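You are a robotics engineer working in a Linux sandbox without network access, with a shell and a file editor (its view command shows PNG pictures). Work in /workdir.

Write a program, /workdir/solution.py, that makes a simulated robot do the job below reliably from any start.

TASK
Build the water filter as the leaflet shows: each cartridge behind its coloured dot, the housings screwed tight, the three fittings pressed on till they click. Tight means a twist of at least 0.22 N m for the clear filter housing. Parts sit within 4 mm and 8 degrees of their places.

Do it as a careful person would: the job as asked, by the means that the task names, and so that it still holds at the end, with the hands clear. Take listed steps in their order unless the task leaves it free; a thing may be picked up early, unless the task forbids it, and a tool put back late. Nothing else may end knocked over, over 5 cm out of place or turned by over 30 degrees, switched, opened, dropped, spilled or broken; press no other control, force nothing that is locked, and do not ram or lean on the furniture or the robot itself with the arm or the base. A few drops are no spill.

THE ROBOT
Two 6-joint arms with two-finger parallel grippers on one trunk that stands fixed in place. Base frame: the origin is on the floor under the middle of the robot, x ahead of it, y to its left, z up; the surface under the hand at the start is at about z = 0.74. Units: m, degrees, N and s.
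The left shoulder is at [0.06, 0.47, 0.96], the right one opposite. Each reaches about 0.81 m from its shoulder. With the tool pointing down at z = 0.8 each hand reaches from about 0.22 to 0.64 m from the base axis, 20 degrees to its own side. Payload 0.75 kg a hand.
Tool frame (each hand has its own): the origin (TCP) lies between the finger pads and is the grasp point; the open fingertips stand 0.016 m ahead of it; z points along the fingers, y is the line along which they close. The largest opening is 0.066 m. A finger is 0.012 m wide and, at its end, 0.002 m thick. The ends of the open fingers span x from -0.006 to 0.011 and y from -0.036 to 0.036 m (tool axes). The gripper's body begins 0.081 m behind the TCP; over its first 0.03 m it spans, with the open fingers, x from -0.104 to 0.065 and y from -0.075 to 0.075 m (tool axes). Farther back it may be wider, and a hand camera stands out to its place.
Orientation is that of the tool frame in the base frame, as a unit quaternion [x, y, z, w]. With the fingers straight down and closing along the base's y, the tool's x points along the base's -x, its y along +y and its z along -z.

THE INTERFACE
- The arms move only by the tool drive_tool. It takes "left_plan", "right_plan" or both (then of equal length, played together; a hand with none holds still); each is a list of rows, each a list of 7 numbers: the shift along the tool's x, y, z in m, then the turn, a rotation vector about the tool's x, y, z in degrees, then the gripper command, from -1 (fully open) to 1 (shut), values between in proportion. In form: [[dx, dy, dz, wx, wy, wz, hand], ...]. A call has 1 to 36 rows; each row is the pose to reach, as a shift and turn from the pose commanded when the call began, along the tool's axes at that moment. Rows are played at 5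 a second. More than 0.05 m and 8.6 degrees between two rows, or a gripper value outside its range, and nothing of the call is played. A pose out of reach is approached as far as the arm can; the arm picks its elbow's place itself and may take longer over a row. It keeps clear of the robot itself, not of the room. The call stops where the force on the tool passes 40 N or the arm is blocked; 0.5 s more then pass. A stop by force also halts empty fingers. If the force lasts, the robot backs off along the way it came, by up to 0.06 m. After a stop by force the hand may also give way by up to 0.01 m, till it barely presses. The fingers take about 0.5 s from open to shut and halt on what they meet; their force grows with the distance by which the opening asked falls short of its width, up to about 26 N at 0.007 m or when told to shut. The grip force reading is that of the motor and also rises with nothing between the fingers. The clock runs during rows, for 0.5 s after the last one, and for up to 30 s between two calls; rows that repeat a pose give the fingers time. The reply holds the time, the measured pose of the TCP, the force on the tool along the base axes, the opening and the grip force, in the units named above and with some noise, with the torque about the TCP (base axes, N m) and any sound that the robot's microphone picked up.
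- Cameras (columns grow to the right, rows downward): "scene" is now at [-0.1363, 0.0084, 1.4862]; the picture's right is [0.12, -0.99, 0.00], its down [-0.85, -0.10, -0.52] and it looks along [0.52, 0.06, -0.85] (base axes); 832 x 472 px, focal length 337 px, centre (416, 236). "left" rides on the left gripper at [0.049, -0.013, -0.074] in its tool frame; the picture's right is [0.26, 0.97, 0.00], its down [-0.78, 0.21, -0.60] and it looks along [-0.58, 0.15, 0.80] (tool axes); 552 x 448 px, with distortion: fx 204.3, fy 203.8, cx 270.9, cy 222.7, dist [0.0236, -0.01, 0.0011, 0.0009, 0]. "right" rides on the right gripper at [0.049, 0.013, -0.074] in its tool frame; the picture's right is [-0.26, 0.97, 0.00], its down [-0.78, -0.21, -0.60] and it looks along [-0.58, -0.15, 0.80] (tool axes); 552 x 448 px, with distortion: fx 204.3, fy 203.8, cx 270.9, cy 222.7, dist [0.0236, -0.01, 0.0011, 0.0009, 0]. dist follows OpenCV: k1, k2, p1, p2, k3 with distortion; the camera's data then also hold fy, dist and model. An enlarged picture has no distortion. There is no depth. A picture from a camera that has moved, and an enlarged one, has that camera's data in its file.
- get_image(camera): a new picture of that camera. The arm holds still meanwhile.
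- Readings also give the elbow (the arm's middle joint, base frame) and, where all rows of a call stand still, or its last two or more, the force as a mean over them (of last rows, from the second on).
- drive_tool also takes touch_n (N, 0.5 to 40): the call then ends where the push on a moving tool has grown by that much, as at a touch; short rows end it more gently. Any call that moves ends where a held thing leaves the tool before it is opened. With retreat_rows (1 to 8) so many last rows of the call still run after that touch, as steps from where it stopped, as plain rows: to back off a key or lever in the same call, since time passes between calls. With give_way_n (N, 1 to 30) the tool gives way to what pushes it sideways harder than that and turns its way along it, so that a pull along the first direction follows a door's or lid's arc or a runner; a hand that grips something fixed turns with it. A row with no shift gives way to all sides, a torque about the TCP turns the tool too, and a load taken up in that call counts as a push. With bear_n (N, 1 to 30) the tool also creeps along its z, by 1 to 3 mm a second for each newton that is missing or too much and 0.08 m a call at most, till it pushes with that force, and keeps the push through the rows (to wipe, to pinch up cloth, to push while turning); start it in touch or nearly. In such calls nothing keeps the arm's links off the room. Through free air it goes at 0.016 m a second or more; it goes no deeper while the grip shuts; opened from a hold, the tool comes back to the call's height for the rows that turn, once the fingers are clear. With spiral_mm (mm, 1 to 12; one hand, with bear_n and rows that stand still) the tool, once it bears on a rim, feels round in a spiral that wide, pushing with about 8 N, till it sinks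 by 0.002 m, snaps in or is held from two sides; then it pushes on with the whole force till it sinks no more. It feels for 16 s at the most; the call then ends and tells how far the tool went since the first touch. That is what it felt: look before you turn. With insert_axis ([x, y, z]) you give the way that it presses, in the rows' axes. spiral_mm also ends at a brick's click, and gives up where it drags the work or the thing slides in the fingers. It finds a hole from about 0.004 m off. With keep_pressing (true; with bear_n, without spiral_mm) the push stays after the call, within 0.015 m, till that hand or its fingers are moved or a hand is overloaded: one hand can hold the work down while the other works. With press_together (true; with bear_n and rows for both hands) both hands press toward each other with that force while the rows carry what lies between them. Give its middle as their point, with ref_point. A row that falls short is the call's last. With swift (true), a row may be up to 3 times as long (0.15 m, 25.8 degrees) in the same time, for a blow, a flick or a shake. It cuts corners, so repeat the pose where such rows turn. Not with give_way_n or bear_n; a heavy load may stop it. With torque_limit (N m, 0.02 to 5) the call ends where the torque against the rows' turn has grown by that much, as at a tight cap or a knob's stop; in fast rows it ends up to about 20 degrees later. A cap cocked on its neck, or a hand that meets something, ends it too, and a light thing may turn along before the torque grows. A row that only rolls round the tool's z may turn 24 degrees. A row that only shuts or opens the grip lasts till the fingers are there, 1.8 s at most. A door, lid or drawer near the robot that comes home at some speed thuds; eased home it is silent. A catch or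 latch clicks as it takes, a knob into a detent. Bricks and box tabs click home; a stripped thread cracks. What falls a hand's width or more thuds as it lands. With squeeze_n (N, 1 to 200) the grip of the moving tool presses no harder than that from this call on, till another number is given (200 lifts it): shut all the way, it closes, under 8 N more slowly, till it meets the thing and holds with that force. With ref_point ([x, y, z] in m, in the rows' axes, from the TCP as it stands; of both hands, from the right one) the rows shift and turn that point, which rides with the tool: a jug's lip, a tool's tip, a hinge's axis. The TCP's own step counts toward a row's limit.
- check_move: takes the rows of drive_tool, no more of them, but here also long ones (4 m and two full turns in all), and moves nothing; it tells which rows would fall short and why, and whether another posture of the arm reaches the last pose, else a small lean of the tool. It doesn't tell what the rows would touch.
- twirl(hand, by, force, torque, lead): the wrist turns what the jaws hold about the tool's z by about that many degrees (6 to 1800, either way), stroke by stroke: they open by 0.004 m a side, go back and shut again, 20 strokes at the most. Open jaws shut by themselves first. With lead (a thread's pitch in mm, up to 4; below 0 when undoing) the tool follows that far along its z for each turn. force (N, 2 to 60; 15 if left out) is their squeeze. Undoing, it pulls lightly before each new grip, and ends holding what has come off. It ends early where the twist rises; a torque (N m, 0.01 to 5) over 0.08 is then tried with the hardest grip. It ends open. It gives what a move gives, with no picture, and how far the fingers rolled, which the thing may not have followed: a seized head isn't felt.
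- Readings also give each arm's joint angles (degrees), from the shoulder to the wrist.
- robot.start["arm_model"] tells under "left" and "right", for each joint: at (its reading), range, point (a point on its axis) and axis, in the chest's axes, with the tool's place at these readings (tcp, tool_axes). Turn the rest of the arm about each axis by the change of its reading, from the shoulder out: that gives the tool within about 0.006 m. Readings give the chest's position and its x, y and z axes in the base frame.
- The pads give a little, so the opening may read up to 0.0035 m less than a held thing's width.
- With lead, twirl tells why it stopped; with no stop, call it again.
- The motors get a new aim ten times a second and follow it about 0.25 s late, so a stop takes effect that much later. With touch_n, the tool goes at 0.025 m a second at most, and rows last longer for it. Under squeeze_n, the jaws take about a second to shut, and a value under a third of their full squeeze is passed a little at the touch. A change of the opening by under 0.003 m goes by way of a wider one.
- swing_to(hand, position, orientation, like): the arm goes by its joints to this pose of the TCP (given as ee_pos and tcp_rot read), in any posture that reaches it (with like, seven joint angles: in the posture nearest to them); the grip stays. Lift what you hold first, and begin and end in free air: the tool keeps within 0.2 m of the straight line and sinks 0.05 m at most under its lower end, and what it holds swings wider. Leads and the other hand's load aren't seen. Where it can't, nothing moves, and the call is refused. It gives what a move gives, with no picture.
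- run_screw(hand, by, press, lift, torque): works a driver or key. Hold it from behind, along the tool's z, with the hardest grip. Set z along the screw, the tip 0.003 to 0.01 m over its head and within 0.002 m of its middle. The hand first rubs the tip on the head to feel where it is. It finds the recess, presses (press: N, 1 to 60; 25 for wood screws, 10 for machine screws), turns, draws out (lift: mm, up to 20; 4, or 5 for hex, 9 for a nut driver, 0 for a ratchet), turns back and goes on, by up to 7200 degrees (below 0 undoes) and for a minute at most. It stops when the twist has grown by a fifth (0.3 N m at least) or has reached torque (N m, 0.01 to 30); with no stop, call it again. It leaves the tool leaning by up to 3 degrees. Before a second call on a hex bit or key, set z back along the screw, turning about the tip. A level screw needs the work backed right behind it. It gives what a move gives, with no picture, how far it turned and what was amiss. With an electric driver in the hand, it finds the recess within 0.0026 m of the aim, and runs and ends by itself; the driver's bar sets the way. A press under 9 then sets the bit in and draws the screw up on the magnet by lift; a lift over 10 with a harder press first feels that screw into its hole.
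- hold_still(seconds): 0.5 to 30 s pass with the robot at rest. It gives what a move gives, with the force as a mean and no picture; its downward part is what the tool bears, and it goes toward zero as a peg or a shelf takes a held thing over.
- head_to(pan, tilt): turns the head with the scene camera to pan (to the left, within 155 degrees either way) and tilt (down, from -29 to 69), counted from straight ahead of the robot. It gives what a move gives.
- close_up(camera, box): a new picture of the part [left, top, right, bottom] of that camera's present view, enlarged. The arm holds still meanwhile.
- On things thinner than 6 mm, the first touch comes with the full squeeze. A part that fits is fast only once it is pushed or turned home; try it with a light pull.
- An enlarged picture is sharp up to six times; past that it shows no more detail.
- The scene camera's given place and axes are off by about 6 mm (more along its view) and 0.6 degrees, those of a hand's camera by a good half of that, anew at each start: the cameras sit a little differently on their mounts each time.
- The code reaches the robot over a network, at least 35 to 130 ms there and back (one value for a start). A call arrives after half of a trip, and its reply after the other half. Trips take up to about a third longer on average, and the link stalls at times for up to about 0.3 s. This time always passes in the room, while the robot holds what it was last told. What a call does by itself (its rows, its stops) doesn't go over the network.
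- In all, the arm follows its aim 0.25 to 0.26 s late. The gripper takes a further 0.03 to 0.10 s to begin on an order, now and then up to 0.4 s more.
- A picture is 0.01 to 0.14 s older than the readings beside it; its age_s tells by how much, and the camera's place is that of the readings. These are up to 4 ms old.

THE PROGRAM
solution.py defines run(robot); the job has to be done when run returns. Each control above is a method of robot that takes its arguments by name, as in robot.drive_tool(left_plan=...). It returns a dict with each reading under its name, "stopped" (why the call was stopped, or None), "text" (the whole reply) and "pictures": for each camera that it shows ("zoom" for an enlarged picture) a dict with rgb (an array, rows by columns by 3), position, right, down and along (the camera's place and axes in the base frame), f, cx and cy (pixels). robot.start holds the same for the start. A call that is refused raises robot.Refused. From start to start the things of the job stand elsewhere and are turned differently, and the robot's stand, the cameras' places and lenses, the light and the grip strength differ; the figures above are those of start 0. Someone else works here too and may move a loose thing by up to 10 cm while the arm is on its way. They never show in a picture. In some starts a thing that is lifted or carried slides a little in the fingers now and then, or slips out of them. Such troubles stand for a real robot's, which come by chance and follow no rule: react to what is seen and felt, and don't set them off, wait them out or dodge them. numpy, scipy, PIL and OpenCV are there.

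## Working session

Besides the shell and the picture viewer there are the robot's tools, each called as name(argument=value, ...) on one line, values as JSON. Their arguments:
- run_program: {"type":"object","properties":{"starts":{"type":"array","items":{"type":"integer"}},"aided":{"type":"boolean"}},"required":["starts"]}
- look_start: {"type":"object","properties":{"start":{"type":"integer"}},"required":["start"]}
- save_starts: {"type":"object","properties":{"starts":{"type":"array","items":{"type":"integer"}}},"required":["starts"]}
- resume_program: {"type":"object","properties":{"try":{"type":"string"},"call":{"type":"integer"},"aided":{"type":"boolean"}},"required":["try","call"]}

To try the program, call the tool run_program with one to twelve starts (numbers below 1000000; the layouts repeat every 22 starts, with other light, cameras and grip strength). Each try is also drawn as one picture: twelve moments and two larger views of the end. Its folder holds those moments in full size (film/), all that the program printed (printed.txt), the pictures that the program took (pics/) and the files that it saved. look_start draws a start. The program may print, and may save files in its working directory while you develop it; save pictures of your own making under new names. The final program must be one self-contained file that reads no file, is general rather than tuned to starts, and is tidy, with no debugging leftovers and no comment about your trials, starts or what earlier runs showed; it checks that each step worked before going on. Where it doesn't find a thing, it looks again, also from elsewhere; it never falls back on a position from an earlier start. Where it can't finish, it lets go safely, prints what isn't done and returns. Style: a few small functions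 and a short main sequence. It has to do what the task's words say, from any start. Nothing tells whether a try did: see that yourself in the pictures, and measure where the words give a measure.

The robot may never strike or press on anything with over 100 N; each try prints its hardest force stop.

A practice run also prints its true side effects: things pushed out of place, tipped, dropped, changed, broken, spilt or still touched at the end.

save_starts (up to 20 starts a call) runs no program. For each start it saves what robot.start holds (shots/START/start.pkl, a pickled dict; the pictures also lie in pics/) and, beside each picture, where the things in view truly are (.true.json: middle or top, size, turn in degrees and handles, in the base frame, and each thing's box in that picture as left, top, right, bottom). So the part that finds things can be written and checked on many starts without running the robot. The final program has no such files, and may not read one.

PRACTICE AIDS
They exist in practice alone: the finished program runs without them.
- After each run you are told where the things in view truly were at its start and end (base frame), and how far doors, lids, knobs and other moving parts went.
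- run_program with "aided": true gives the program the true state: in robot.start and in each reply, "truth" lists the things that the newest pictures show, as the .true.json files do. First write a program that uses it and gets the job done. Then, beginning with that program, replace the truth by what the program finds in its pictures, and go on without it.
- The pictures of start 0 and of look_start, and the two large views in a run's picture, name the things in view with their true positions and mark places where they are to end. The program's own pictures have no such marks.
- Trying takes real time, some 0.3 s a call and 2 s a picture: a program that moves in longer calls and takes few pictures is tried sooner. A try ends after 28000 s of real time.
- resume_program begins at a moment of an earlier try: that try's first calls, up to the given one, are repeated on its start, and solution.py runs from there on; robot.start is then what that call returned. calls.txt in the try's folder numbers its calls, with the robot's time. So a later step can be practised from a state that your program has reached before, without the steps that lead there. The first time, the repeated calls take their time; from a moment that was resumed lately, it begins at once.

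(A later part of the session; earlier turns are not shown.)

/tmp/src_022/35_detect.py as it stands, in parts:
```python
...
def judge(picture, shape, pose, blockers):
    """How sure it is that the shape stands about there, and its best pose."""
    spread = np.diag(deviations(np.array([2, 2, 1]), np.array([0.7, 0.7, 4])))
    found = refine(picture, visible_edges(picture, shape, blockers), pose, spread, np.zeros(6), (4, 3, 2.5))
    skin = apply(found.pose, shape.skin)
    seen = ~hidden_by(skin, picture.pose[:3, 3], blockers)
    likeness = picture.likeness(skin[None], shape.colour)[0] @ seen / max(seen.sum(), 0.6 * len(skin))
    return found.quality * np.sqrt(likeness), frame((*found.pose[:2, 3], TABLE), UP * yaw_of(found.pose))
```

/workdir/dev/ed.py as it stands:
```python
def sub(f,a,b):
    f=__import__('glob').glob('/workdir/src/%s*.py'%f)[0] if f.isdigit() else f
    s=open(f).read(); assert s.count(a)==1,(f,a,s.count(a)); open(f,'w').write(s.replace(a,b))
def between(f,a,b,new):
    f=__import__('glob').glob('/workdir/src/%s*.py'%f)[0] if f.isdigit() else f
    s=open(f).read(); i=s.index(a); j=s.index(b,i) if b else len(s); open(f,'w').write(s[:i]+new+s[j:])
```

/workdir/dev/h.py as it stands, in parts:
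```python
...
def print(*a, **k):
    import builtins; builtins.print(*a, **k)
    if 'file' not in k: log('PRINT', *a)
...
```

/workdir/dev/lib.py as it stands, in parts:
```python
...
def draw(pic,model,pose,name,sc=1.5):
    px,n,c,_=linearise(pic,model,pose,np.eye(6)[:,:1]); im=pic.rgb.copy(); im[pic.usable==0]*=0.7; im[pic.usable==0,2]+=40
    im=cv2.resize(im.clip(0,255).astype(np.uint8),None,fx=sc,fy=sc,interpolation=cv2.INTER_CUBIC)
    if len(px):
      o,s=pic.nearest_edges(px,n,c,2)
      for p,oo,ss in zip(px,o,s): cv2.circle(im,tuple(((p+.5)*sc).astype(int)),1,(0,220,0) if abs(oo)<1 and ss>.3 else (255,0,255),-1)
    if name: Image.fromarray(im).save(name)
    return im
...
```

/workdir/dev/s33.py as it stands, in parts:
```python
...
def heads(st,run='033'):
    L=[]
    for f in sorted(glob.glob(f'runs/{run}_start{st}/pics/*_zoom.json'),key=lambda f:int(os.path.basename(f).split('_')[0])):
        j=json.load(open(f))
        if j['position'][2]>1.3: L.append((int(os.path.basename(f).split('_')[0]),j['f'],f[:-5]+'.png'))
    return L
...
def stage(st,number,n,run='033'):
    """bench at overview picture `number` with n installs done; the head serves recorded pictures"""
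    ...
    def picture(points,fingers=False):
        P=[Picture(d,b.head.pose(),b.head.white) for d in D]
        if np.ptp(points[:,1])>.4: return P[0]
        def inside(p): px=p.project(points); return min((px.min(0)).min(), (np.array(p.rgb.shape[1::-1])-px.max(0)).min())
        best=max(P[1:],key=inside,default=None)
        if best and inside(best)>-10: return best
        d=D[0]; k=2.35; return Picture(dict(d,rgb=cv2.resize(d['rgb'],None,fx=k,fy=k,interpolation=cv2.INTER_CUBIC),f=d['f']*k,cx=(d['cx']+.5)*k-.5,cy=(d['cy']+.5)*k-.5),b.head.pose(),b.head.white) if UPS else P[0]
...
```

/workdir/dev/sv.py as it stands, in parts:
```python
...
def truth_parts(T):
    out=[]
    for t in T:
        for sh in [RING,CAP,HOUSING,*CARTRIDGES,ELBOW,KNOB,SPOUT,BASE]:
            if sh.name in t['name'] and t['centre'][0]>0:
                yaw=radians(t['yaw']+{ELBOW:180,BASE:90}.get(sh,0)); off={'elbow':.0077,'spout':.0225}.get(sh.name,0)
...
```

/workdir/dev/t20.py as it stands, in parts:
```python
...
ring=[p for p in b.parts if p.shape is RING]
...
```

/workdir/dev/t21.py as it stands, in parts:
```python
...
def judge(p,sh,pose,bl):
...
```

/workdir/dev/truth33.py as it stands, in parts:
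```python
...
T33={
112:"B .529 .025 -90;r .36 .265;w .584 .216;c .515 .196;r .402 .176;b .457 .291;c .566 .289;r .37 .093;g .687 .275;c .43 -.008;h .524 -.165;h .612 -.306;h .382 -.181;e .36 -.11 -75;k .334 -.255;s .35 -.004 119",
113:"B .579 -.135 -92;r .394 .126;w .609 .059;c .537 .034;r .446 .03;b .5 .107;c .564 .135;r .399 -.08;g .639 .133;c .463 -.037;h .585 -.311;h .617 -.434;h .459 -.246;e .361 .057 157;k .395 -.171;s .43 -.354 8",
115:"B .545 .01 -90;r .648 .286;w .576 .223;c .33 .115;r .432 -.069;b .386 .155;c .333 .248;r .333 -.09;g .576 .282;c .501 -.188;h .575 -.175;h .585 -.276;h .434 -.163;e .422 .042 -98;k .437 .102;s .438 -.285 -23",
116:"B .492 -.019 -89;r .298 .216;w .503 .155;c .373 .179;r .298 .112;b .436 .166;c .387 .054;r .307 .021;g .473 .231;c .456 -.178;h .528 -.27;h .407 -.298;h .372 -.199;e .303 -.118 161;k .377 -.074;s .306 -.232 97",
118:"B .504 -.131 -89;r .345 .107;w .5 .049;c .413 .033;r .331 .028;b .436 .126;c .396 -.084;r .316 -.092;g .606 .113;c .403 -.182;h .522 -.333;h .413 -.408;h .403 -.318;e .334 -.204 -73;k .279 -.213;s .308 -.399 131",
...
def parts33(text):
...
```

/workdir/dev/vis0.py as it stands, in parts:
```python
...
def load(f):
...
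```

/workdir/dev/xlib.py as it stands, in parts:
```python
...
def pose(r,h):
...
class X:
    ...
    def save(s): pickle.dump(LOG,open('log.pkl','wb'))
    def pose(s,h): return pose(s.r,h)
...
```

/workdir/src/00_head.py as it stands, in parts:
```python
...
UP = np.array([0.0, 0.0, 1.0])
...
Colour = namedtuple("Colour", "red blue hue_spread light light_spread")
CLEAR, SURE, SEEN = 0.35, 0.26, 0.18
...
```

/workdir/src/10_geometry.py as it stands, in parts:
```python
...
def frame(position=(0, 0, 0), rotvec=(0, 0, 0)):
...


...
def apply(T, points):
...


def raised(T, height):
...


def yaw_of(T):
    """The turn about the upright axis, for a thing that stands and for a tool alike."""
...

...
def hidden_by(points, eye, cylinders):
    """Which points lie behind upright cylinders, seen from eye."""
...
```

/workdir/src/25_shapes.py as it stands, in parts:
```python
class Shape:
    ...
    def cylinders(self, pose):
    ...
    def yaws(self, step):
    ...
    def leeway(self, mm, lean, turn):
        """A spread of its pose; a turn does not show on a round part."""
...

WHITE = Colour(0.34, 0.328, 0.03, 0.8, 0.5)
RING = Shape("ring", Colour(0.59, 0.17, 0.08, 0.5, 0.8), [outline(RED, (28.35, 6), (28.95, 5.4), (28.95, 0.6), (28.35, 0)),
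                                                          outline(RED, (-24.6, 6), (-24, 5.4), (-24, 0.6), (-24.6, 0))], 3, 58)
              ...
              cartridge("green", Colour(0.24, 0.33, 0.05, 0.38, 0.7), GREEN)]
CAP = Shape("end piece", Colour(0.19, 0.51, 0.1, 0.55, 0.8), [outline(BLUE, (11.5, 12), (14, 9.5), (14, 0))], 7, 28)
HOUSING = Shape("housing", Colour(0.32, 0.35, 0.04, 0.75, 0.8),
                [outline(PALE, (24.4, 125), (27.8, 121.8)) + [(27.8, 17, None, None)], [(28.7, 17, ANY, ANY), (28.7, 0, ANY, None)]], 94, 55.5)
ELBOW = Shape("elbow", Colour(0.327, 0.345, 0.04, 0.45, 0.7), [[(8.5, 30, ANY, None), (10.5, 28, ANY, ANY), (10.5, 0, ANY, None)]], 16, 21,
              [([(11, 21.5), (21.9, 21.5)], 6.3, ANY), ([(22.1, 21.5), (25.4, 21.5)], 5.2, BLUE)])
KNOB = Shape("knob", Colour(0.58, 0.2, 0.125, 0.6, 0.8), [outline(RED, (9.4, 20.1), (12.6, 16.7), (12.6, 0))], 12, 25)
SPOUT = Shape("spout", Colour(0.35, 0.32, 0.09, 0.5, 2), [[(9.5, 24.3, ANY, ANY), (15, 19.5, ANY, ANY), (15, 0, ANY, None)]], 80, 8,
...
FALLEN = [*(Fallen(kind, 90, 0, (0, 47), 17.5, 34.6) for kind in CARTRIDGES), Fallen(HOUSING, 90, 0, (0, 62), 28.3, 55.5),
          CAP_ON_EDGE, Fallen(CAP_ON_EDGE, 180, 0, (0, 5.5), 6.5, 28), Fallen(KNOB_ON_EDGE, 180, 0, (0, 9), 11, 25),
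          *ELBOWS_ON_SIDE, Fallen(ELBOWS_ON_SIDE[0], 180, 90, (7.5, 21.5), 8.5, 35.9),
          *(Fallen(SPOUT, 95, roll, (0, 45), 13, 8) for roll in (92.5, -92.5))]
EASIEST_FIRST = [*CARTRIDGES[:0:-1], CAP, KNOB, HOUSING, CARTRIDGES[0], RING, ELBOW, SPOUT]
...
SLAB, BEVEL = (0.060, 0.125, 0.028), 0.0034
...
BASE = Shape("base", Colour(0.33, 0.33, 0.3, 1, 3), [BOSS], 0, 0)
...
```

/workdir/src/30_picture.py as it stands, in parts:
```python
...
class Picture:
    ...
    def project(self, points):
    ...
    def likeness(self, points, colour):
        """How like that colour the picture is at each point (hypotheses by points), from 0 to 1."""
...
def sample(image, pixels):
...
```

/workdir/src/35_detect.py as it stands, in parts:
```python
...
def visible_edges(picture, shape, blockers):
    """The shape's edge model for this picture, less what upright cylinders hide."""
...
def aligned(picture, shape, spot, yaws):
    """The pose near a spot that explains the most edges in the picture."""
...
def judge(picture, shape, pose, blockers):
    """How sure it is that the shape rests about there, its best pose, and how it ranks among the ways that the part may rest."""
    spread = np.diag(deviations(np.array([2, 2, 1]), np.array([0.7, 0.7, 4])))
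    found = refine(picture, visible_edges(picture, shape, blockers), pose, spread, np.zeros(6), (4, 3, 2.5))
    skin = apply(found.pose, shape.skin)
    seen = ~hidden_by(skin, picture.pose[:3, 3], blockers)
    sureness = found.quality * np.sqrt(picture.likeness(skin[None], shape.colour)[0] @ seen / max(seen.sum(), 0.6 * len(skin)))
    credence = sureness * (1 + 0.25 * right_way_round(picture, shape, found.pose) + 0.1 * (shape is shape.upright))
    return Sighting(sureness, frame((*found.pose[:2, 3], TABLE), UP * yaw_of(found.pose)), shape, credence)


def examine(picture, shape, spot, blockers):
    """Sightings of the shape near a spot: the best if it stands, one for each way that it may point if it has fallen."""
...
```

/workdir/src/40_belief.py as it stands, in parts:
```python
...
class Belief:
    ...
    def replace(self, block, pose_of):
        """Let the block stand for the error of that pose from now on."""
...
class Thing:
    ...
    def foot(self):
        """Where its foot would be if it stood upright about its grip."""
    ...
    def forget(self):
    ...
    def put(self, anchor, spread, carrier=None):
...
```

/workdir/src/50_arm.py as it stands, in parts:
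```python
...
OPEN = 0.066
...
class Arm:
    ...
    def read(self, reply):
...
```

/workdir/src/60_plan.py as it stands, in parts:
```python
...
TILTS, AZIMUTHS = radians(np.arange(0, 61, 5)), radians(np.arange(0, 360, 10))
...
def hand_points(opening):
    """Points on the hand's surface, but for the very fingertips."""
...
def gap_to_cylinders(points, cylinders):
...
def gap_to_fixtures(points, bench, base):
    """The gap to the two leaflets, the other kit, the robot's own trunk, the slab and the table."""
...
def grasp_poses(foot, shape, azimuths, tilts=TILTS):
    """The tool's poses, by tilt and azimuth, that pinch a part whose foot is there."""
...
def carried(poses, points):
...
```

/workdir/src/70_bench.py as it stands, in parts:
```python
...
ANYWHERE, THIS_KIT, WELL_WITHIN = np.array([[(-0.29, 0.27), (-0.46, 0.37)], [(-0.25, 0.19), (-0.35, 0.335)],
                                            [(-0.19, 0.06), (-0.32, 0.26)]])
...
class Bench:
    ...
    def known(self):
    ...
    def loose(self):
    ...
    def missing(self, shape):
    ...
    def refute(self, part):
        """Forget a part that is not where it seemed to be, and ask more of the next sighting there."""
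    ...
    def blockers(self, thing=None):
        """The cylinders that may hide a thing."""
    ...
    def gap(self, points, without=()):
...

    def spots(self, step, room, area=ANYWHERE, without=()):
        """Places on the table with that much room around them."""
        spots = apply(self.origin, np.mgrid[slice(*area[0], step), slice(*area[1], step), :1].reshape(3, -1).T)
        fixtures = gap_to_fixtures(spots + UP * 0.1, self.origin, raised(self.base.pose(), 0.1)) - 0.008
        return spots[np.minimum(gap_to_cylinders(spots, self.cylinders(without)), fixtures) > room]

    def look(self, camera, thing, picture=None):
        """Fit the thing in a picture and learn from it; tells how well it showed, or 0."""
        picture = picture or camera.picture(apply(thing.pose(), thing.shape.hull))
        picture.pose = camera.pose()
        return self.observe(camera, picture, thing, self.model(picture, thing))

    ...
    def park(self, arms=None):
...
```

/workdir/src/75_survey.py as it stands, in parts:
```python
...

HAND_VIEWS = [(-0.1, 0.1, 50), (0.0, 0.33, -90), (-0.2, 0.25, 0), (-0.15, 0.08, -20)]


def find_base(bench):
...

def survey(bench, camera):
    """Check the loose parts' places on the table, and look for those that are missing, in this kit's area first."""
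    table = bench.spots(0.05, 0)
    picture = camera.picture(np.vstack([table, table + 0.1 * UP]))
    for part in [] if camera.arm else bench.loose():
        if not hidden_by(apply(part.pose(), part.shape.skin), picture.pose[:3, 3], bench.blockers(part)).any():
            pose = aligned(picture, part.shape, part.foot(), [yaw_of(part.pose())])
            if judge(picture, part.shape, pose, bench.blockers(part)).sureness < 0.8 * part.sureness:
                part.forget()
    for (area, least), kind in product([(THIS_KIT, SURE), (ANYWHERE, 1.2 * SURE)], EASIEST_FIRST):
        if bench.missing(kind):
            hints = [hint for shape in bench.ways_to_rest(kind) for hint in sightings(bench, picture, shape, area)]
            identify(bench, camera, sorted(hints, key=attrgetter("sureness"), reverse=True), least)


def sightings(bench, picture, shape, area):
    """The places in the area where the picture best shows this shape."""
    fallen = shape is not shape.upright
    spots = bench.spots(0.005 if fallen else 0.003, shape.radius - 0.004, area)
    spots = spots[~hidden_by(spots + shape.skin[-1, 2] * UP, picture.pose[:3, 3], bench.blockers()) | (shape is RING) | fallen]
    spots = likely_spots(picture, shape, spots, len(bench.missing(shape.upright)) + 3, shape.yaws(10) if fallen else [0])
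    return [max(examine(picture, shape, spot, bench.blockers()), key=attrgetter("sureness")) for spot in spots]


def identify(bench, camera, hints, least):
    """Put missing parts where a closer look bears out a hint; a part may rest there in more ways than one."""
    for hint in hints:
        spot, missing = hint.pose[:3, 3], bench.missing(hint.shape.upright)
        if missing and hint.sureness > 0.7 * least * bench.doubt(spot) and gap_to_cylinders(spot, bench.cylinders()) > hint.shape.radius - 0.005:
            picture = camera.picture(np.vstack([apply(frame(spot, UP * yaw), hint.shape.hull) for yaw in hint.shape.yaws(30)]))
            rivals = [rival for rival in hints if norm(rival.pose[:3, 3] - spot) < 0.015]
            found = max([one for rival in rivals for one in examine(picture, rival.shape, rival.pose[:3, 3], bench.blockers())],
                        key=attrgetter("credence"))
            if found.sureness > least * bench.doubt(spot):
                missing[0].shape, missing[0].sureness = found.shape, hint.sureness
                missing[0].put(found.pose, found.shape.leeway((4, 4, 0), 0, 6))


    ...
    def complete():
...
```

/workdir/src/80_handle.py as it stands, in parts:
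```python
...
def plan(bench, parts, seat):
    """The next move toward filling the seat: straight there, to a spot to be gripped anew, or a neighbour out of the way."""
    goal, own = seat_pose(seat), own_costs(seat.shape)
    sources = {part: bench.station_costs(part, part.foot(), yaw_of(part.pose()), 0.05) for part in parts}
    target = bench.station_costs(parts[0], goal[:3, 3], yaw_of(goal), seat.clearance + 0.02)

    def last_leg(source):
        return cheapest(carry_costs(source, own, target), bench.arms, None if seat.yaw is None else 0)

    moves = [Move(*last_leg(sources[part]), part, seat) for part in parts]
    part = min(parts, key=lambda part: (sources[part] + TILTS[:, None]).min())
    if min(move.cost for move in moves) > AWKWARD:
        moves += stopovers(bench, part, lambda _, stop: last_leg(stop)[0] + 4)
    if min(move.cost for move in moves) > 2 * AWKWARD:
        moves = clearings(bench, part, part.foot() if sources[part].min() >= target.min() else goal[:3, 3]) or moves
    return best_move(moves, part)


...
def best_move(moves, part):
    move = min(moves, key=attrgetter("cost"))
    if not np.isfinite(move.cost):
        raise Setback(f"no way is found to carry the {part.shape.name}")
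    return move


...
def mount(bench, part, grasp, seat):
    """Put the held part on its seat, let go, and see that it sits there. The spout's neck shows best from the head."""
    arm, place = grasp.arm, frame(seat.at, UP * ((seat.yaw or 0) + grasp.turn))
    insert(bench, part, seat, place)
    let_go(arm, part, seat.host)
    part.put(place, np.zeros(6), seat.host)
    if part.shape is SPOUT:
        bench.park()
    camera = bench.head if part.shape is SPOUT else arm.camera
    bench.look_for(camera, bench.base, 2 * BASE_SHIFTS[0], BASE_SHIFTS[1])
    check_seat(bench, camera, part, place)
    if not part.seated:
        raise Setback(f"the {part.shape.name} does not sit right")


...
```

View /tmp/a.png

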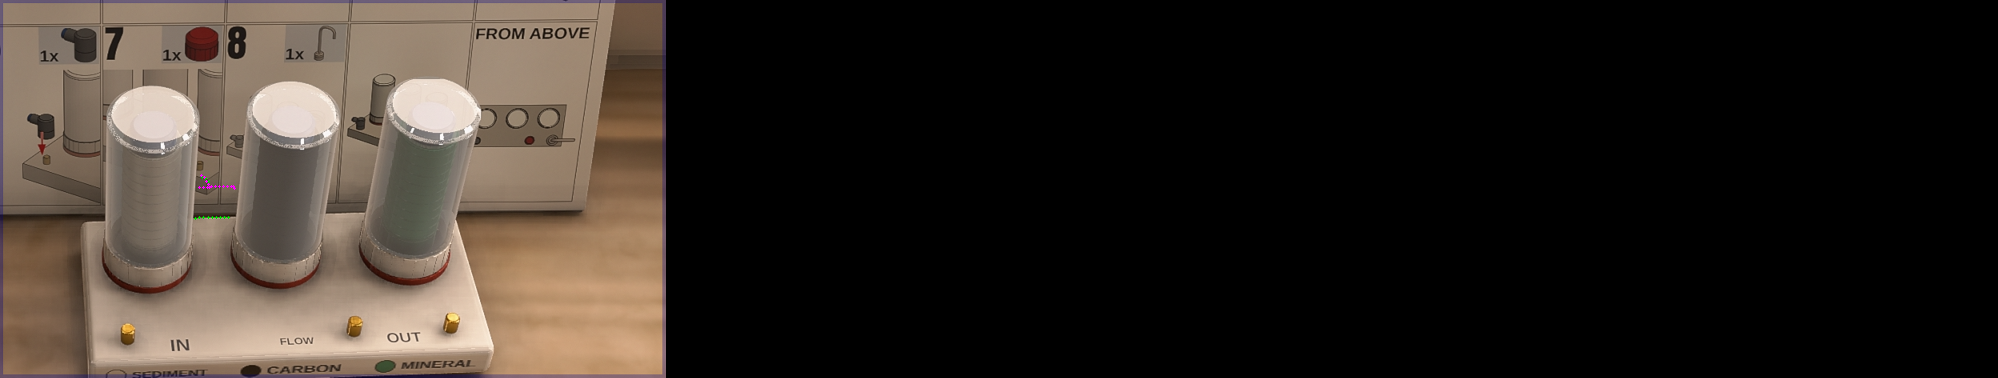

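```bash
cd /workdir; cat > dev/t22.py <<'E'
# true sureness (overview / close-up) in first surveys; number of close-ups per survey
exec(open('dev/s33.py').read())
for st in T33:
    H=heads(st); O=[h[0] for h in H[2:] if h[1]<1000]; b=stage(st,O[0],0); out={}
    for p in b.loose():
        r=[]
        for pic in (b.over(),b.head.picture(apply(p.pose(),p.shape.hull))):
            s=judge(pic,p.shape,aligned(pic,p.shape,p.foot(),[yaw_of(p.pose())]),b.blockers(p)); r.append(s.sureness)
        eye=apply(inv(s.pose),pic.pose[:3,3]); share=len(visible_edges(pic,p.shape,b.blockers(p))(eye,s.pose))/len(visible_edges(pic,p.shape,[])(eye,s.pose))
        out.setdefault(p.shape.name[:4],[]).append((r[1],r[0],pic.likeness(apply(s.pose,p.shape.skin)[None],p.shape.colour).mean(),share))
    print(st,' '.join('%s %02.0f/%02.0f l%02.0f%s'%(k,100*min(v)[1],100*min(v)[0],100*min(v)[2],' s%.0f'%(100*min(x[3] for x in v)) if min(x[3] for x in v)<.9 else '') for k,v in out.items()))
    n=[]
    for h in H[2:]:
        if h[1]<1000: n.append(0)
        else: n[-1]+=1
    print('    ',n)
E
python3 dev/t22.py
```

```text
112 ring 74/68 l97 end  33/69 l97 s43 hous 61/44 l89 whit 74/63 l93 blac 75/54 l85 gree 69/59 l89 elbo 44/35 l83 knob 50/48 l88 spou 44/38 l96
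     [15, 1, 1, 1, 1, 1, 1, 1, 1, 0, 0, 0, 0, 0, 0, 0, 0, 2]
113 ring 42/47 l50 end  00/00 l00 s42 hous 46/35 l86 s72 whit 36/36 l49 blac 69/65 l75 gree 58/56 l73 elbo 42/38 l85 knob 36/34 l59 spou 50/46 l95
     [14, 0, 0, 0, 1, 0, 0, 0, 0, 0, 0, 0, 0, 0, 0, 0, 5]
115 ring 32/38 l14 s26 end  00/00 l19 s0 hous 51/37 l82 s80 whit 35/30 l48 blac 74/56 l77 gree 53/51 l70 elbo 39/36 l60 knob 43/45 l60 spou 58/46 l94
     [13, 0, 0, 0, 0, 0, 0, 0, 0, 0, 0, 0, 2, 3, 1, 0, 0, 0, 0, 0, 0, 0, 0, 11]
116 ring 57/64 l73 end  33/39 l60 hous 45/32 l81 s86 whit 51/50 l87 s79 blac 70/52 l88 gree 69/52 l84 elbo 36/39 l67 knob 45/36 l62 spou 51/41 l90
     [15, 0, 0, 2, 1, 1, 0, 0, 0, 1, 0, 0, 0, 0, 0, 0, 0, 1, 0, 2]
118 ring 54/52 l69 end  34/31 l65 hous 47/34 l84 s79 whit 45/42 l78 blac 69/71 l85 gree 68/62 l86 elbo 27/23 l51 knob 31/26 l75 spou 39/34 l85
     [18, 6, 6, 6, 6, 6, 8, 5, 7, 6, 5, 5, 3, 4, 2, 1, 1, 1, 1, 1, 1, 1, 1]
119 ring 65/63 l86 end  33/43 l63 s59 hous 45/41 l87 s76 whit 40/34 l72 blac 66/60 l86 gree 60/54 l83 elbo 34/30 l62 knob 33/36 l56 spou 52/44 l95
     [15, 0, 0, 0, 0, 0, 0, 0, 0, 0, 0, 0, 0, 0, 0, 0, 0, 0, 8]
120 ring 74/66 l93 s70 end  54/71 l99 s73 hous 58/39 l83 s84 whit 58/50 l83 blac 66/51 l76 gree 60/59 l81 elbo 43/36 l80 knob 46/44 l86 spou 35/32 l81
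     [15, 0, 0, 0, 0, 1, 0, 0, 0, 0, 0, 0, 0, 0, 0, 0, 0, 2]
123 ring 61/58 l80 end  30/38 l61 s89 hous 48/37 l82 whit 53/46 l92 blac 69/61 l84 gree 70/65 l86 elbo 25/36 l74 knob 36/38 l71 spou 37/31 l90
     [15, 0, 1, 0, 0, 0, 1, 0, 0, 0, 0, 1, 0, 0, 0, 0, 0, 2]
124 ring 64/61 l93 end  37/44 l83 hous 54/44 l80 whit 49/45 l80 blac 63/58 l88 gree 68/61 l84 s85 elbo 38/37 l93 knob 41/38 l89 spou 34/28 l97
     [17, 1, 0, 3, 0, 0, 0, 0, 0, 0, 0, 0, 0, 0, 0, 2]
125 ring 72/53 l92 end  42/46 l81 hous 59/45 l80 whit 48/38 l85 blac 62/61 l80 gree 54/55 l86 elbo 34/36 l73 knob 30/37 l79 spou 43/40 l89
     [15, 0, 0, 0, 0, 0, 0, 1, 0, 0, 0, 0, 0, 0, 0, 0, 0, 1, 1, 1, 1, 1, 1, 1, 1, 1, 1, 1, 1]
127 ring 47/47 l57 end  00/00 l04 s0 hous 50/39 l81 s69 whit 47/42 l60 s74 blac 59/59 l84 gree 58/59 l74 elbo 32/33 l61 knob 27/32 l64 spou 48/45 l99
     [14, 1, 2, 17, 17, 16, 17, 17, 16, 15, 15]
129 ring 63/68 l83 end  33/40 l65 hous 38/26 l71 whit 48/41 l82 blac 74/58 l85 gree 73/60 l85 elbo 42/35 l74 knob 41/33 l62 spou 41/36 l93
     [15, 0, 0, 0, 0, 0, 1, 0, 0, 0, 0, 0, 0, 0, 0, 0, 0, 2]
```

```bash
cd /workdir; cat > dev/t23.py <<'E'
exec(open('dev/s33.py').read())
ims={ELBOW:[],KNOB:[]}; DATA=[]
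for st in T33:
    H=heads(st); O=[h[0] for h in H[2:] if h[1]<1000]; b=stage(st,O[0],0)
    for p in b.loose():
        pic=b.head.picture(apply(p.pose(),p.shape.hull)); s=judge(pic,p.shape,aligned(pic,p.shape,p.foot(),[yaw_of(p.pose())]),b.blockers(p))
        rgb=sample(pic.rgb,pic.project(apply(s.pose,p.shape.skin))[None])[0]/pic.white+.01; sh=rgb[:,::2]/rgb.sum(1,keepdims=True)
        if not hidden_by(apply(s.pose,p.shape.skin),pic.pose[:3,3],b.blockers(p)).any(): DATA.append((p.shape.name,st,sh,rgb.mean(1)))
        if p.shape in ims:
            k=5000/pic.focal; c=(pic.project(apply(s.pose,UP*.012))*k).astype(int); im=np.pad(draw(pic,visible_edges(pic,p.shape,b.blockers(p)),s.pose,None,k),((150,150),(150,150),(0,0)))
            ims[p.shape].append(im[c[1]+20:c[1]+280,c[0]+20:c[0]+280])
for sh in EASIEST_FIRST:
    S=np.vstack([np.c_[d[2],np.log(d[3])] for d in DATA if d[0]==sh.name]); print(sh.name,sh.colour,'med',np.round(np.median(S,0)[:2],3).tolist(),'%.2f'%np.exp(np.median(S[:,2])),'sd',S.std(0).round(3).tolist())
for d in DATA:
    if d[0]=='elbow': print(d[1],(d[2].T*1000).round().tolist(),d[3])
A=ims[ELBOW]+ims[KNOB]
Image.fromarray(np.vstack([np.hstack(A[k:k+6]) for k in range(0,24,6)])).save('/tmp/a.png')
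E
python3 dev/t23.py
```

```text
green cartridge Colour(red=0.24, blue=0.33, hue_spread=0.05, light=0.38, light_spread=0.7) med [0.2460000067949295, 0.3310000002384186] 0.34 sd [0.028999999165534973, 0.008999999612569809, 0.22699999809265137]
black cartridge Colour(red=0.34, blue=0.33, hue_spread=0.06, light=0.2, light_spread=0.55) med [0.34599998593330383, 0.3269999921321869] 0.19 sd [0.009999999776482582, 0.009999999776482582, 0.36399999260902405]
end piece Colour(red=0.19, blue=0.51, hue_spread=0.1, light=0.55, light_spread=0.8) med [0.2280000001192093, 0.46700000762939453] 0.60 sd [0.03400000184774399, 0.03700000047683716, 0.23100000619888306]
knob Colour(red=0.58, blue=0.2, hue_spread=0.125, light=0.6, light_spread=0.8) med [0.531000018119812, 0.2329999953508377] 0.62 sd [0.07599999755620956, 0.0430000014603138, 0.30000001192092896]
housing Colour(red=0.32, blue=0.35, hue_spread=0.04, light=0.75, light_spread=0.8) med [0.32199999690055847, 0.3440000116825104] 0.62 sd [0.008999999612569809, 0.009999999776482582, 0.37700000405311584]
white cartridge Colour(red=0.34, blue=0.328, hue_spread=0.03, light=0.8, light_spread=0.5) med [0.34700000286102295, 0.3199999928474426] 0.67 sd [0.008999999612569809, 0.009999999776482582, 0.23499999940395355]
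ring Colour(red=0.59, blue=0.17, hue_spread=0.08, light=0.5, light_spread=0.8) med [0.5659999847412109, 0.18700000643730164] 0.53 sd [0.032999999821186066, 0.02500000037252903, 0.13600000739097595]
elbow Colour(red=0.327, blue=0.345, hue_spread=0.04, light=0.45, light_spread=0.7) med [0.32600000500679016, 0.3440000116825104] 0.50 sd [0.017000000923871994, 0.017999999225139618, 0.39899998903274536]
spout Colour(red=0.35, blue=0.32, hue_spread=0.09, light=0.5, light_spread=2) med [0.35600000619888306, 0.31200000643730164] 0.42 sd [0.019999999552965164, 0.019999999552965164, 0.47200000286102295]
112 [[344.0, 347.0, 338.0, 321.0, 317.0, 320.0, 320.0], [324.0, 324.0, 330.0, 349.0, 352.0, 351.0, 349.0]] [0.38 0.39 0.41 0.51 0.69 0.68 0.67]
113 [[341.0, 342.0, 335.0, 322.0, 322.0, 324.0, 324.0], [325.0, 325.0, 332.0, 344.0, 346.0, 344.0, 344.0]] [0.36 0.36 0.38 0.36 0.68 0.67 0.67]
115 [[361.0, 364.0, 362.0, 330.0, 325.0, 321.0, 321.0], [304.0, 299.0, 304.0, 336.0, 343.0, 348.0, 348.0]] [0.29 0.3  0.31 0.36 0.6  0.81 0.82]
116 [[360.0, 362.0, 328.0, 323.0, 324.0, 323.0, 323.0], [305.0, 301.0, 341.0, 348.0, 347.0, 347.0, 348.0]] [0.31 0.32 0.37 0.58 0.8  0.8  0.81]
118 [[380.0, 375.0, 367.0, 332.0, 320.0, 322.0, 321.0], [292.0, 293.0, 307.0, 340.0, 350.0, 348.0, 348.0]] [0.24 0.26 0.26 0.43 0.83 0.83 0.83]
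119 [[355.0, 357.0, 359.0, 347.0, 324.0, 321.0, 323.0], [311.0, 310.0, 311.0, 319.0, 344.0, 347.0, 346.0]] [0.31 0.32 0.33 0.33 0.5  0.83 0.83]
120 [[329.0, 335.0, 319.0, 312.0, 313.0, 313.0, 313.0], [343.0, 337.0, 350.0, 359.0, 357.0, 358.0, 360.0]] [0.47 0.5  0.51 0.65 0.79 0.79 0.79]
123 [[358.0, 346.0, 326.0, 321.0, 323.0, 322.0, 322.0], [314.0, 320.0, 346.0, 352.0, 351.0, 348.0, 347.0]] [0.32 0.33 0.41 0.69 0.76 0.77 0.77]
124 [[339.0, 339.0, 338.0, 324.0, 324.0, 324.0, 326.0], [332.0, 330.0, 335.0, 345.0, 347.0, 347.0, 344.0]] [0.35 0.35 0.38 0.43 0.47 0.52 0.51]
125 [[339.0, 339.0, 319.0, 315.0, 316.0, 315.0, 315.0], [329.0, 326.0, 351.0, 359.0, 356.0, 357.0, 356.0]] [0.43 0.34 0.4  0.56 0.93 0.92 0.92]
127 [[371.0, 363.0, 368.0, 336.0, 324.0, 324.0, 325.0], [303.0, 306.0, 306.0, 335.0, 346.0, 346.0, 346.0]] [0.26 0.29 0.28 0.38 0.53 0.74 0.74]
129 [[340.0, 368.0, 328.0, 327.0, 329.0, 328.0, 327.0], [332.0, 298.0, 341.0, 346.0, 344.0, 343.0, 345.0]] [0.42 0.24 0.46 0.6  0.78 0.79 0.78]
```

View /tmp/a.png

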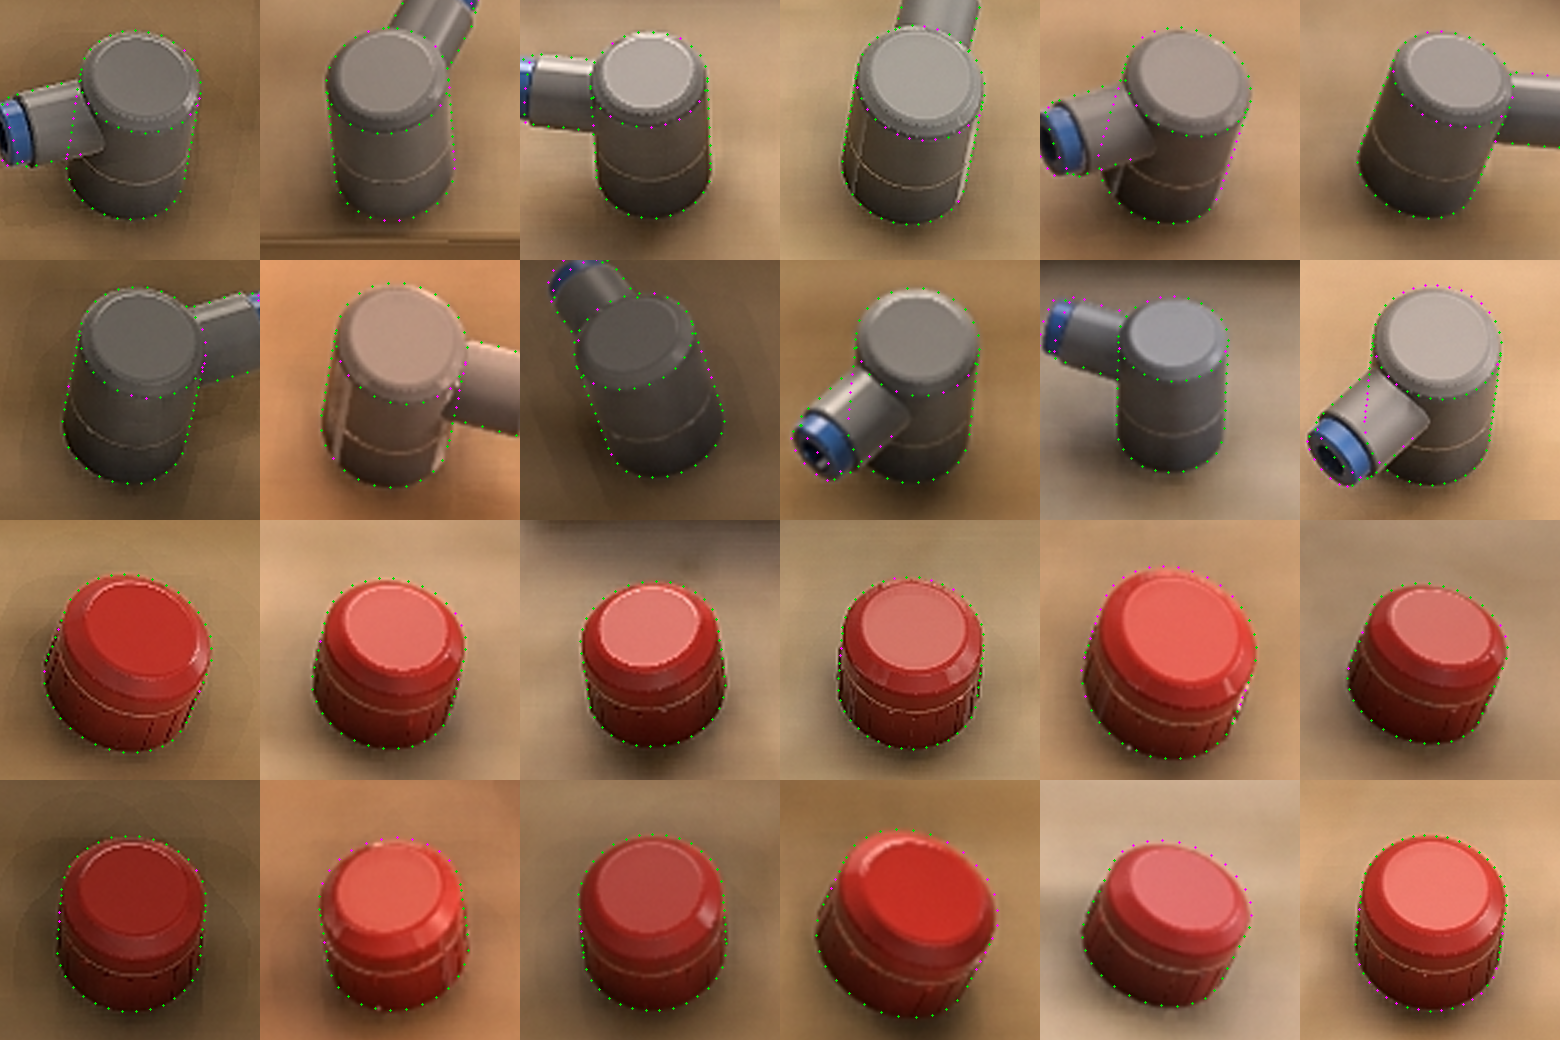

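```bash
cd /workdir; python3 - <<'E'
exec(open('dev/ed.py').read())
sub('25','Colour(0.19, 0.51, 0.1, 0.55, 0.8)','Colour(0.21, 0.485, 0.1, 0.55, 0.8)')
sub('25','Colour(0.327, 0.345, 0.04, 0.45, 0.7)','Colour(0.335, 0.336, 0.04, 0.5, 0.85)')
sub('25','Colour(0.58, 0.2, 0.125, 0.6, 0.8)','Colour(0.56, 0.21, 0.125, 0.6, 0.8)')
sub('25','WHITE = Colour(0.34, 0.328, 0.03, 0.8, 0.5)','WHITE = Colour(0.343, 0.325, 0.03, 0.73, 0.5)')
sub('35','''    sureness = found.quality * np.sqrt(picture.likeness(skin[None], shape.colour)[0] @ seen / max(seen.sum(), 0.6 * len(skin)))
''','''    likeness = picture.likeness(skin[None], shape.colour)[0] @ seen / max(seen.sum(), 0.6 * len(skin))
    in_view = found.count / len(visible_edges(picture, shape, [])(apply(inv(pose), picture.pose[:3, 3]), pose))
    sureness = found.quality * np.sqrt(likeness) * min(in_view / 0.75, 1)
''')
between('70','    def spots(','    def look(','''    def spots(self, step, room, area=ANYWHERE, without=()):
        """Places on the table with that much room around them, but for the narrow strip behind the base."""
        spots = apply(self.origin, np.mgrid[slice(*area[0], step), slice(*area[1], step), :1].reshape(3, -1).T)
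        x, y, _ = apply(inv(self.base.pose()), spots).T
        fixtures = gap_to_fixtures(spots + UP * 0.07, self.origin, raised(self.base.pose(), 0.07)) - 0.008
        return spots[(np.minimum(gap_to_cylinders(spots, self.cylinders(without)), fixtures) > room) & ((x < 0) | (abs(y) > SLAB[1]))]

''')
between('75','def survey(','    for (area, least)','''def still_there(bench, picture, part):
    """Whether a loose part is where it was, as far as the head can tell. If it shows faintly, a closer look decides."""
    blockers, spot = bench.blockers(part), part.foot()
    if hidden_by(apply(part.pose(), part.shape.skin), picture.pose[:3, 3], blockers).any():
        return True
    if judge(picture, part.shape, aligned(picture, part.shape, spot, [yaw_of(part.pose())]), blockers).sureness > 0.8 * part.sureness:
        return True
    found = best_sighting(close_picture(bench.head, part.shape, spot), part.shape, spot, blockers)
    part.put(found.pose, part.shape.leeway(*AS_SIGHTED))
    return found.sureness > max(0.65 * part.sureness, 0.75 * SURE)


def close_picture(camera, shape, spot):
    return camera.picture(np.vstack([apply(frame(spot, UP * yaw), shape.hull) for yaw in shape.yaws(30)]))


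def survey(bench, camera):
    """Check the loose parts' places on the table, and look for those that are missing, in this kit's area first."""
    table = bench.spots(0.05, 0)
    picture = camera.picture(np.vstack([table, table + 0.1 * UP]))
    for part in bench.loose():
        if camera is bench.head and not still_there(bench, picture, part):
            part.forget()
''')
sub('75','''    return [max(examine(picture, shape, spot, bench.blockers()), key=attrgetter("sureness")) for spot in spots]''','''    return [best_sighting(picture, shape, spot, bench.blockers()) for spot in spots]''')
sub('75','''            picture = camera.picture(np.vstack([apply(frame(spot, UP * yaw), hint.shape.hull) for yaw in hint.shape.yaws(30)]))
''','''            picture = close_picture(camera, hint.shape, spot)
''')
sub('75','''found.shape, hint.sureness
                missing[0].put(found.pose, found.shape.leeway((4, 4, 0), 0, 6))''','''found.shape, SURE if camera.arm else hint.sureness
                missing[0].put(found.pose, found.shape.leeway(*AS_SIGHTED))''')
sub('75','''(-0.15, 0.08, -20)]
''','''(-0.15, 0.08, -20)]
AS_SIGHTED = (4, 4, 0), 0, 6
''')
s=open('src/35_detect.py').read().rstrip('\n')+'''


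def best_sighting(picture, shape, spot, blockers):
    return max(examine(picture, shape, spot, blockers), key=attrgetter("sureness"))


'''
open('src/35_detect.py','w').write(s)
E
cat > dev/t24.py <<'E'
# false sureness: all true parts known, one more of each kind is searched for
exec(open('dev/s33.py').read())
for st in map(int,sys.argv[1:]):
    H=heads(st); O=[h[0] for h in H[2:] if h[1]<1000]
    for num,n in ((O[0],0),(O[-1],14)):
        if st in(127,125,118) and n: continue
        b=stage(st,num,n); pic=b.over(); out=[]
        if n: b.parts[-1].forget(); b.parts[-1].ever_lost=False; survey(b,b.head)
        for sh in EASIEST_FIRST+FALLEN:
            for s in sightings(b,pic,sh,ANYWHERE):
                r=apply(inv(b.origin),s.pose[:3,3])[:2]; kit=((r>THIS_KIT[:,0])&(r<THIS_KIT[:,1])).all()
                if s.sureness>(.19 if kit else .24): out.append((s.sureness,'%s %.2f %s%s'%(sh.name.replace('fallen ','F')[:6],s.sureness,(r*100).round().astype(int).tolist(),'' if kit else 'x')))
        print(st,n,len(b.known()),*[o[1] for o in sorted(out)[::-1][:7]],flush=True)
E
(OMP_NUM_THREADS=1 python3 dev/t24.py 112 113 115 116 118 119 > /tmp/o1 2>&1 & OMP_NUM_THREADS=1 python3 dev/t24.py 120 123 124 125 127 129 > /tmp/o2 2>&1; wait); cat /tmp/o1 /tmp/o2
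```

```text
Still running in the background as job /tmp/bash_jobs.1000/d20d6ec27b85 (pid 2505).
```

```bash
cat /tmp/o1 /tmp/o2; kill -- -$(cat /tmp/bash_jobs.1000/d20d6ec27b85/pid)
```

```text
112 0 16 Fwhite 0.43 [-19, 36]x green  0.38 [13, 24] Felbow 0.35 [5, -46]x Felbow 0.35 [18, -22] Felbow 0.31 [-2, -42]x Felbow 0.31 [5, -40]x Fwhite 0.31 [-3, -43]x
112 14 16 Fwhite 0.45 [-19, 36]x Felbow 0.33 [-2, -46]x Felbow 0.33 [-2, -42]x Felbow 0.31 [18, -22] Felbow 0.31 [5, -45]x Fwhite 0.30 [-3, -44]x Felbow 0.30 [19, -24]
113 0 16 spout 0.34 [26, 22]x Felbow 0.32 [6, -40]x Felbow 0.31 [5, -39]x Fspout 0.30 [0, -42]x Fblack 0.29 [5, -42]x Felbow 0.29 [7, -43]x Fblack 0.29 [-2, -42]x
113 14 16 Felbow 0.34 [-1, -39]x elbow 0.33 [6, -41]x Felbow 0.32 [7, -41]x Felbow 0.32 [7, -43]x spout 0.31 [25, 22]x spout 0.31 [8, 20] Felbow 0.31 [5, -39]x
115 0 16 Felbow 0.34 [-5, -41]x elbow 0.33 [-5, -40]x spout 0.30 [27, 24]x Felbow 0.29 [-4, -38]x Felbow 0.29 [3, -45]x Felbow 0.29 [2, -39]x Fspout 0.28 [0, -39]x
115 14 16 Fblack 0.32 [-6, -42]x Felbow 0.31 [3, -45]x Felbow 0.30 [-4, -38]x Felbow 0.30 [2, -39]x Felbow 0.30 [3, -44]x elbow 0.29 [-5, -40]x Fwhite 0.29 [3, -42]x
116 0 16 Felbow 0.34 [2, -41]x Felbow 0.34 [3, -42]x Fwhite 0.33 [-5, -44]x Felbow 0.33 [-4, -44]x spout 0.32 [27, 22]x Felbow 0.31 [3, -44]x elbow 0.31 [2, -43]x
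116 14 16 Felbow 0.35 [3, -44]x Felbow 0.35 [-4, -43]x Felbow 0.34 [-4, -45]x Fwhite 0.34 [-5, -44]x Fwhite 0.33 [3, -44]x spout 0.31 [27, 22]x Felbow 0.30 [-4, -41]x
118 0 16 Felbow 0.35 [-6, -45]x Felbow 0.34 [-5, -43]x Felbow 0.31 [2, -40]x elbow 0.31 [-6, -42]x Felbow 0.31 [-5, -42]x Felbow 0.31 [2, -41]x Felbow 0.29 [2, -44]x
120 0 16 Felbow 0.34 [4, -41]x Felbow 0.31 [3, -38]x green  0.28 [1, 26] Fwhite 0.28 [3, -42]x spout 0.28 [26, 22]x Felbow 0.28 [-4, -41]x Fblack 0.27 [-5, -42]x
120 14 16 Fwhite 0.35 [3, -43]x Felbow 0.35 [3, -38]x Felbow 0.31 [3, -38]x spout 0.30 [26, 22]x Felbow 0.28 [15, -22] Fblack 0.27 [-5, -43]x Fspout 0.27 [-5, -40]x
123 0 16 Felbow 0.37 [-3, -39]x Felbow 0.36 [-3, -46]x Felbow 0.33 [4, -40]x Felbow 0.31 [-3, -42]x Felbow 0.30 [4, -44]x elbow 0.30 [-3, -41]x Felbow 0.29 [-3, -41]x
123 14 16 Felbow 0.36 [4, -40]x Felbow 0.36 [-3, -41]x Felbow 0.34 [4, -45]x Felbow 0.32 [-3, -43]x Felbow 0.31 [-3, -42]x Fwhite 0.30 [-4, -42]x Felbow 0.30 [4, -38]x
124 0 16 Felbow 0.37 [4, -38]x Felbow 0.35 [4, -40]x Felbow 0.33 [4, -37]x Felbow 0.33 [4, -41]x Felbow 0.33 [4, -45]x Fspout 0.32 [-28, -2]x Felbow 0.32 [-3, -37]x
124 14 16 Felbow 0.37 [4, -37]x Felbow 0.37 [4, -41]x Felbow 0.35 [4, -39]x Felbow 0.31 [4, -43]x Felbow 0.30 [4, -38]x Felbow 0.29 [-3, -37]x Felbow 0.29 [4, -45]x
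125 0 16 Fspout 0.29 [8, 13] Fblack 0.28 [-5, -42]x Fblack 0.28 [2, -42]x spout 0.28 [26, 23]x Fspout 0.27 [8, 13] Felbow 0.27 [25, 23]x spout 0.25 [-12, -44]x
127 0 16 Felbow 0.32 [-4, -39]x Felbow 0.32 [-4, -44]x Felbow 0.31 [-3, -39]x elbow 0.31 [3, -41]x Felbow 0.31 [3, -39]x Fwhite 0.30 [3, -42]x Felbow 0.30 [3, -41]x
129 0 16 Felbow 0.41 [-3, -39]x Felbow 0.41 [3, -40]x Felbow 0.39 [-4, -46]x Felbow 0.37 [4, -45]x Fwhite 0.34 [-4, -42]x Felbow 0.33 [-4, -41]x Felbow 0.33 [3, -38]x
```

```bash
cd /workdir; python3 - <<'E'
exec(open('dev/ed.py').read())
sub('70','raised(self.base.pose(), 0.07)) - 0.008','raised(self.base.pose(), 0.07)) - 0.015')
sub('75','def survey(bench, camera):','def survey(bench, camera, sure_elsewhere=1.5 * SURE):')
sub('75','(ANYWHERE, 1.2 * SURE)]','(ANYWHERE, sure_elsewhere)]')
sub('75','''        bench.park()
    if not found():''','''        bench.park()
    if not complete():
        survey(bench, bench.head, 1.2 * SURE)
    if not found():''')
s=open('src/80_handle.py').read().replace('best_move(moves, part)','best_move(bench, moves, part)'); open('src/80_handle.py','w').write(s)
sub('80','''    if not np.isfinite(move.cost):
        raise''','''    if not np.isfinite(move.cost):
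        bench.refute(part)
        raise''')
E
cat > dev/t20c.py <<'E'
exec(open('dev/t20.py').read().split('rng=')[0])
H=hand_points(OPEN); C=b.cylinders([ring[0]])
for ti,az in ((9,3),(9,4),(10,3),(10,4),(10,5),(11,3),(11,5),(12,3),(10,31),(11,31)):
    P=grasp_poses(goal[:3,3],RING,[AZIMUTHS[az]],[TILTS[ti]])[0]; X=carried(P,H)[0]; g=b.gap(X,[ring[0]]); k=g.argmin()
    c=np.argmin([gap_to_cylinders(X[k],C[[j]]) for j in range(len(C))])
    print(ti*5,az*10,'%.1f'%(g[k]*1000),(H[k]*1000).round(),(apply(inv(b.origin),X[k])*1000).round(),(C[c]*1000).round(),'fixt %.1f'%(1000*gap_to_fixtures(X[k],b.origin,b.base.pose())))
# margins of start places
for st in list(range(20))+list(T33):
    try: TP=parts33(T33[st]) if st in T33 else None
    except Exception: pass
    if TP is None:
        exec(open('dev/sv.py').read().split('def truth_parts')[1].split('def scene')[0].join(['def truth_parts','']))
        TP=truth_parts(json.load(open(f'shots/{st}/pics/000_scene.true.json'))['things'])
    B=[T for s,T in TP if s is BASE]
    if not B: continue
    out=[]
    for s,T in TP:
        if s is BASE: continue
        r=apply(inv(B[0]),T[:3,3]); m=gap_to_fixtures(T[:3,3]+UP*.07,B[0],raised(B[0],.07))-.015-(s.radius-.004)
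        if m<.012 or not ((r[:2]>THIS_KIT[:,0])&(r[:2]<THIS_KIT[:,1])).all(): out.append((s.name[:5],(r[:2]*1000).round().tolist(),round(m*1000)))
    print(st,(B[0][:2,3]*1000).round(),out)
E
timeout 100 python3 dev/t20c.py
```

```text
45 30 3.2 [ 15. -53. -18.] [23. 23. 46.] [619. -89.  23. 740. 783.] fixt 26.2
45 40 3.6 [ 15. -53. -18.] [34. 24. 46.] [619. -89.  23. 740. 783.] fixt 26.2
50 30 0.6 [ 15. -53. -18.] [22. 22. 44.] [619. -89.  23. 740. 783.] fixt 23.6
50 40 1.0 [ 21. -67. -44.] [24. -3. 56.] [619. -89.   6. 740. 795.] fixt 36.0
50 50 3.6 [ 15.  53. -18.] [-38.  94.  44.] [555.  11.   5. 740. 780.] fixt 23.6
55 30 -1.2 [ 15. -53. -18.] [22. 22. 41.] [619. -89.  23. 740. 783.] fixt 20.9
55 50 2.5 [ 15.  53. -18.] [-38.  93.  41.] [555.  11.   5. 740. 780.] fixt 20.9
60 30 -1.4 [ 15. -53. -18.] [21. 22. 38.] [619. -89.  23. 740. 783.] fixt 18.1
50 310 -7.6 [ 35.  32. -96.] [-19. 182.  78.] [570.  87.  18. 740. 841.] fixt 65.3
55 310 -10.1 [  20.   20. -111.] [-33. 180.  90.] [570.  87.  18. 740. 841.] fixt 70.1
0 [507.  76.] []
1 [495. -40.] []
2 [529.  25.] []
3 [ 579. -135.] []
4 [507.  43.] []
5 [545.  10.] []
6 [492. -19.] []
7 [448.  -6.] []
8 [ 504. -131.] []
9 [550. -43.] []
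10 [495. -90.] []
11 [489. -89.] []
12 [495.  10.] []
13 [484. -40.] []
14 [497.  50.] []
15 [495. -40.] []
16 [520.  11.] [('end p', [71.0, 186.0], 5)]
17 [597. -89.] []
18 [538.  28.] []
19 [495. -40.] []
112 [529.  25.] []
113 [ 579. -135.] []
115 [545.  10.] []
116 [492. -19.] []
118 [ 504. -131.] []
119 [550. -43.] []
120 [495. -90.] []
123 [484. -40.] []
124 [497.  50.] []
125 [495. -40.] []
127 [597. -89.] []
129 [495. -40.] []
```

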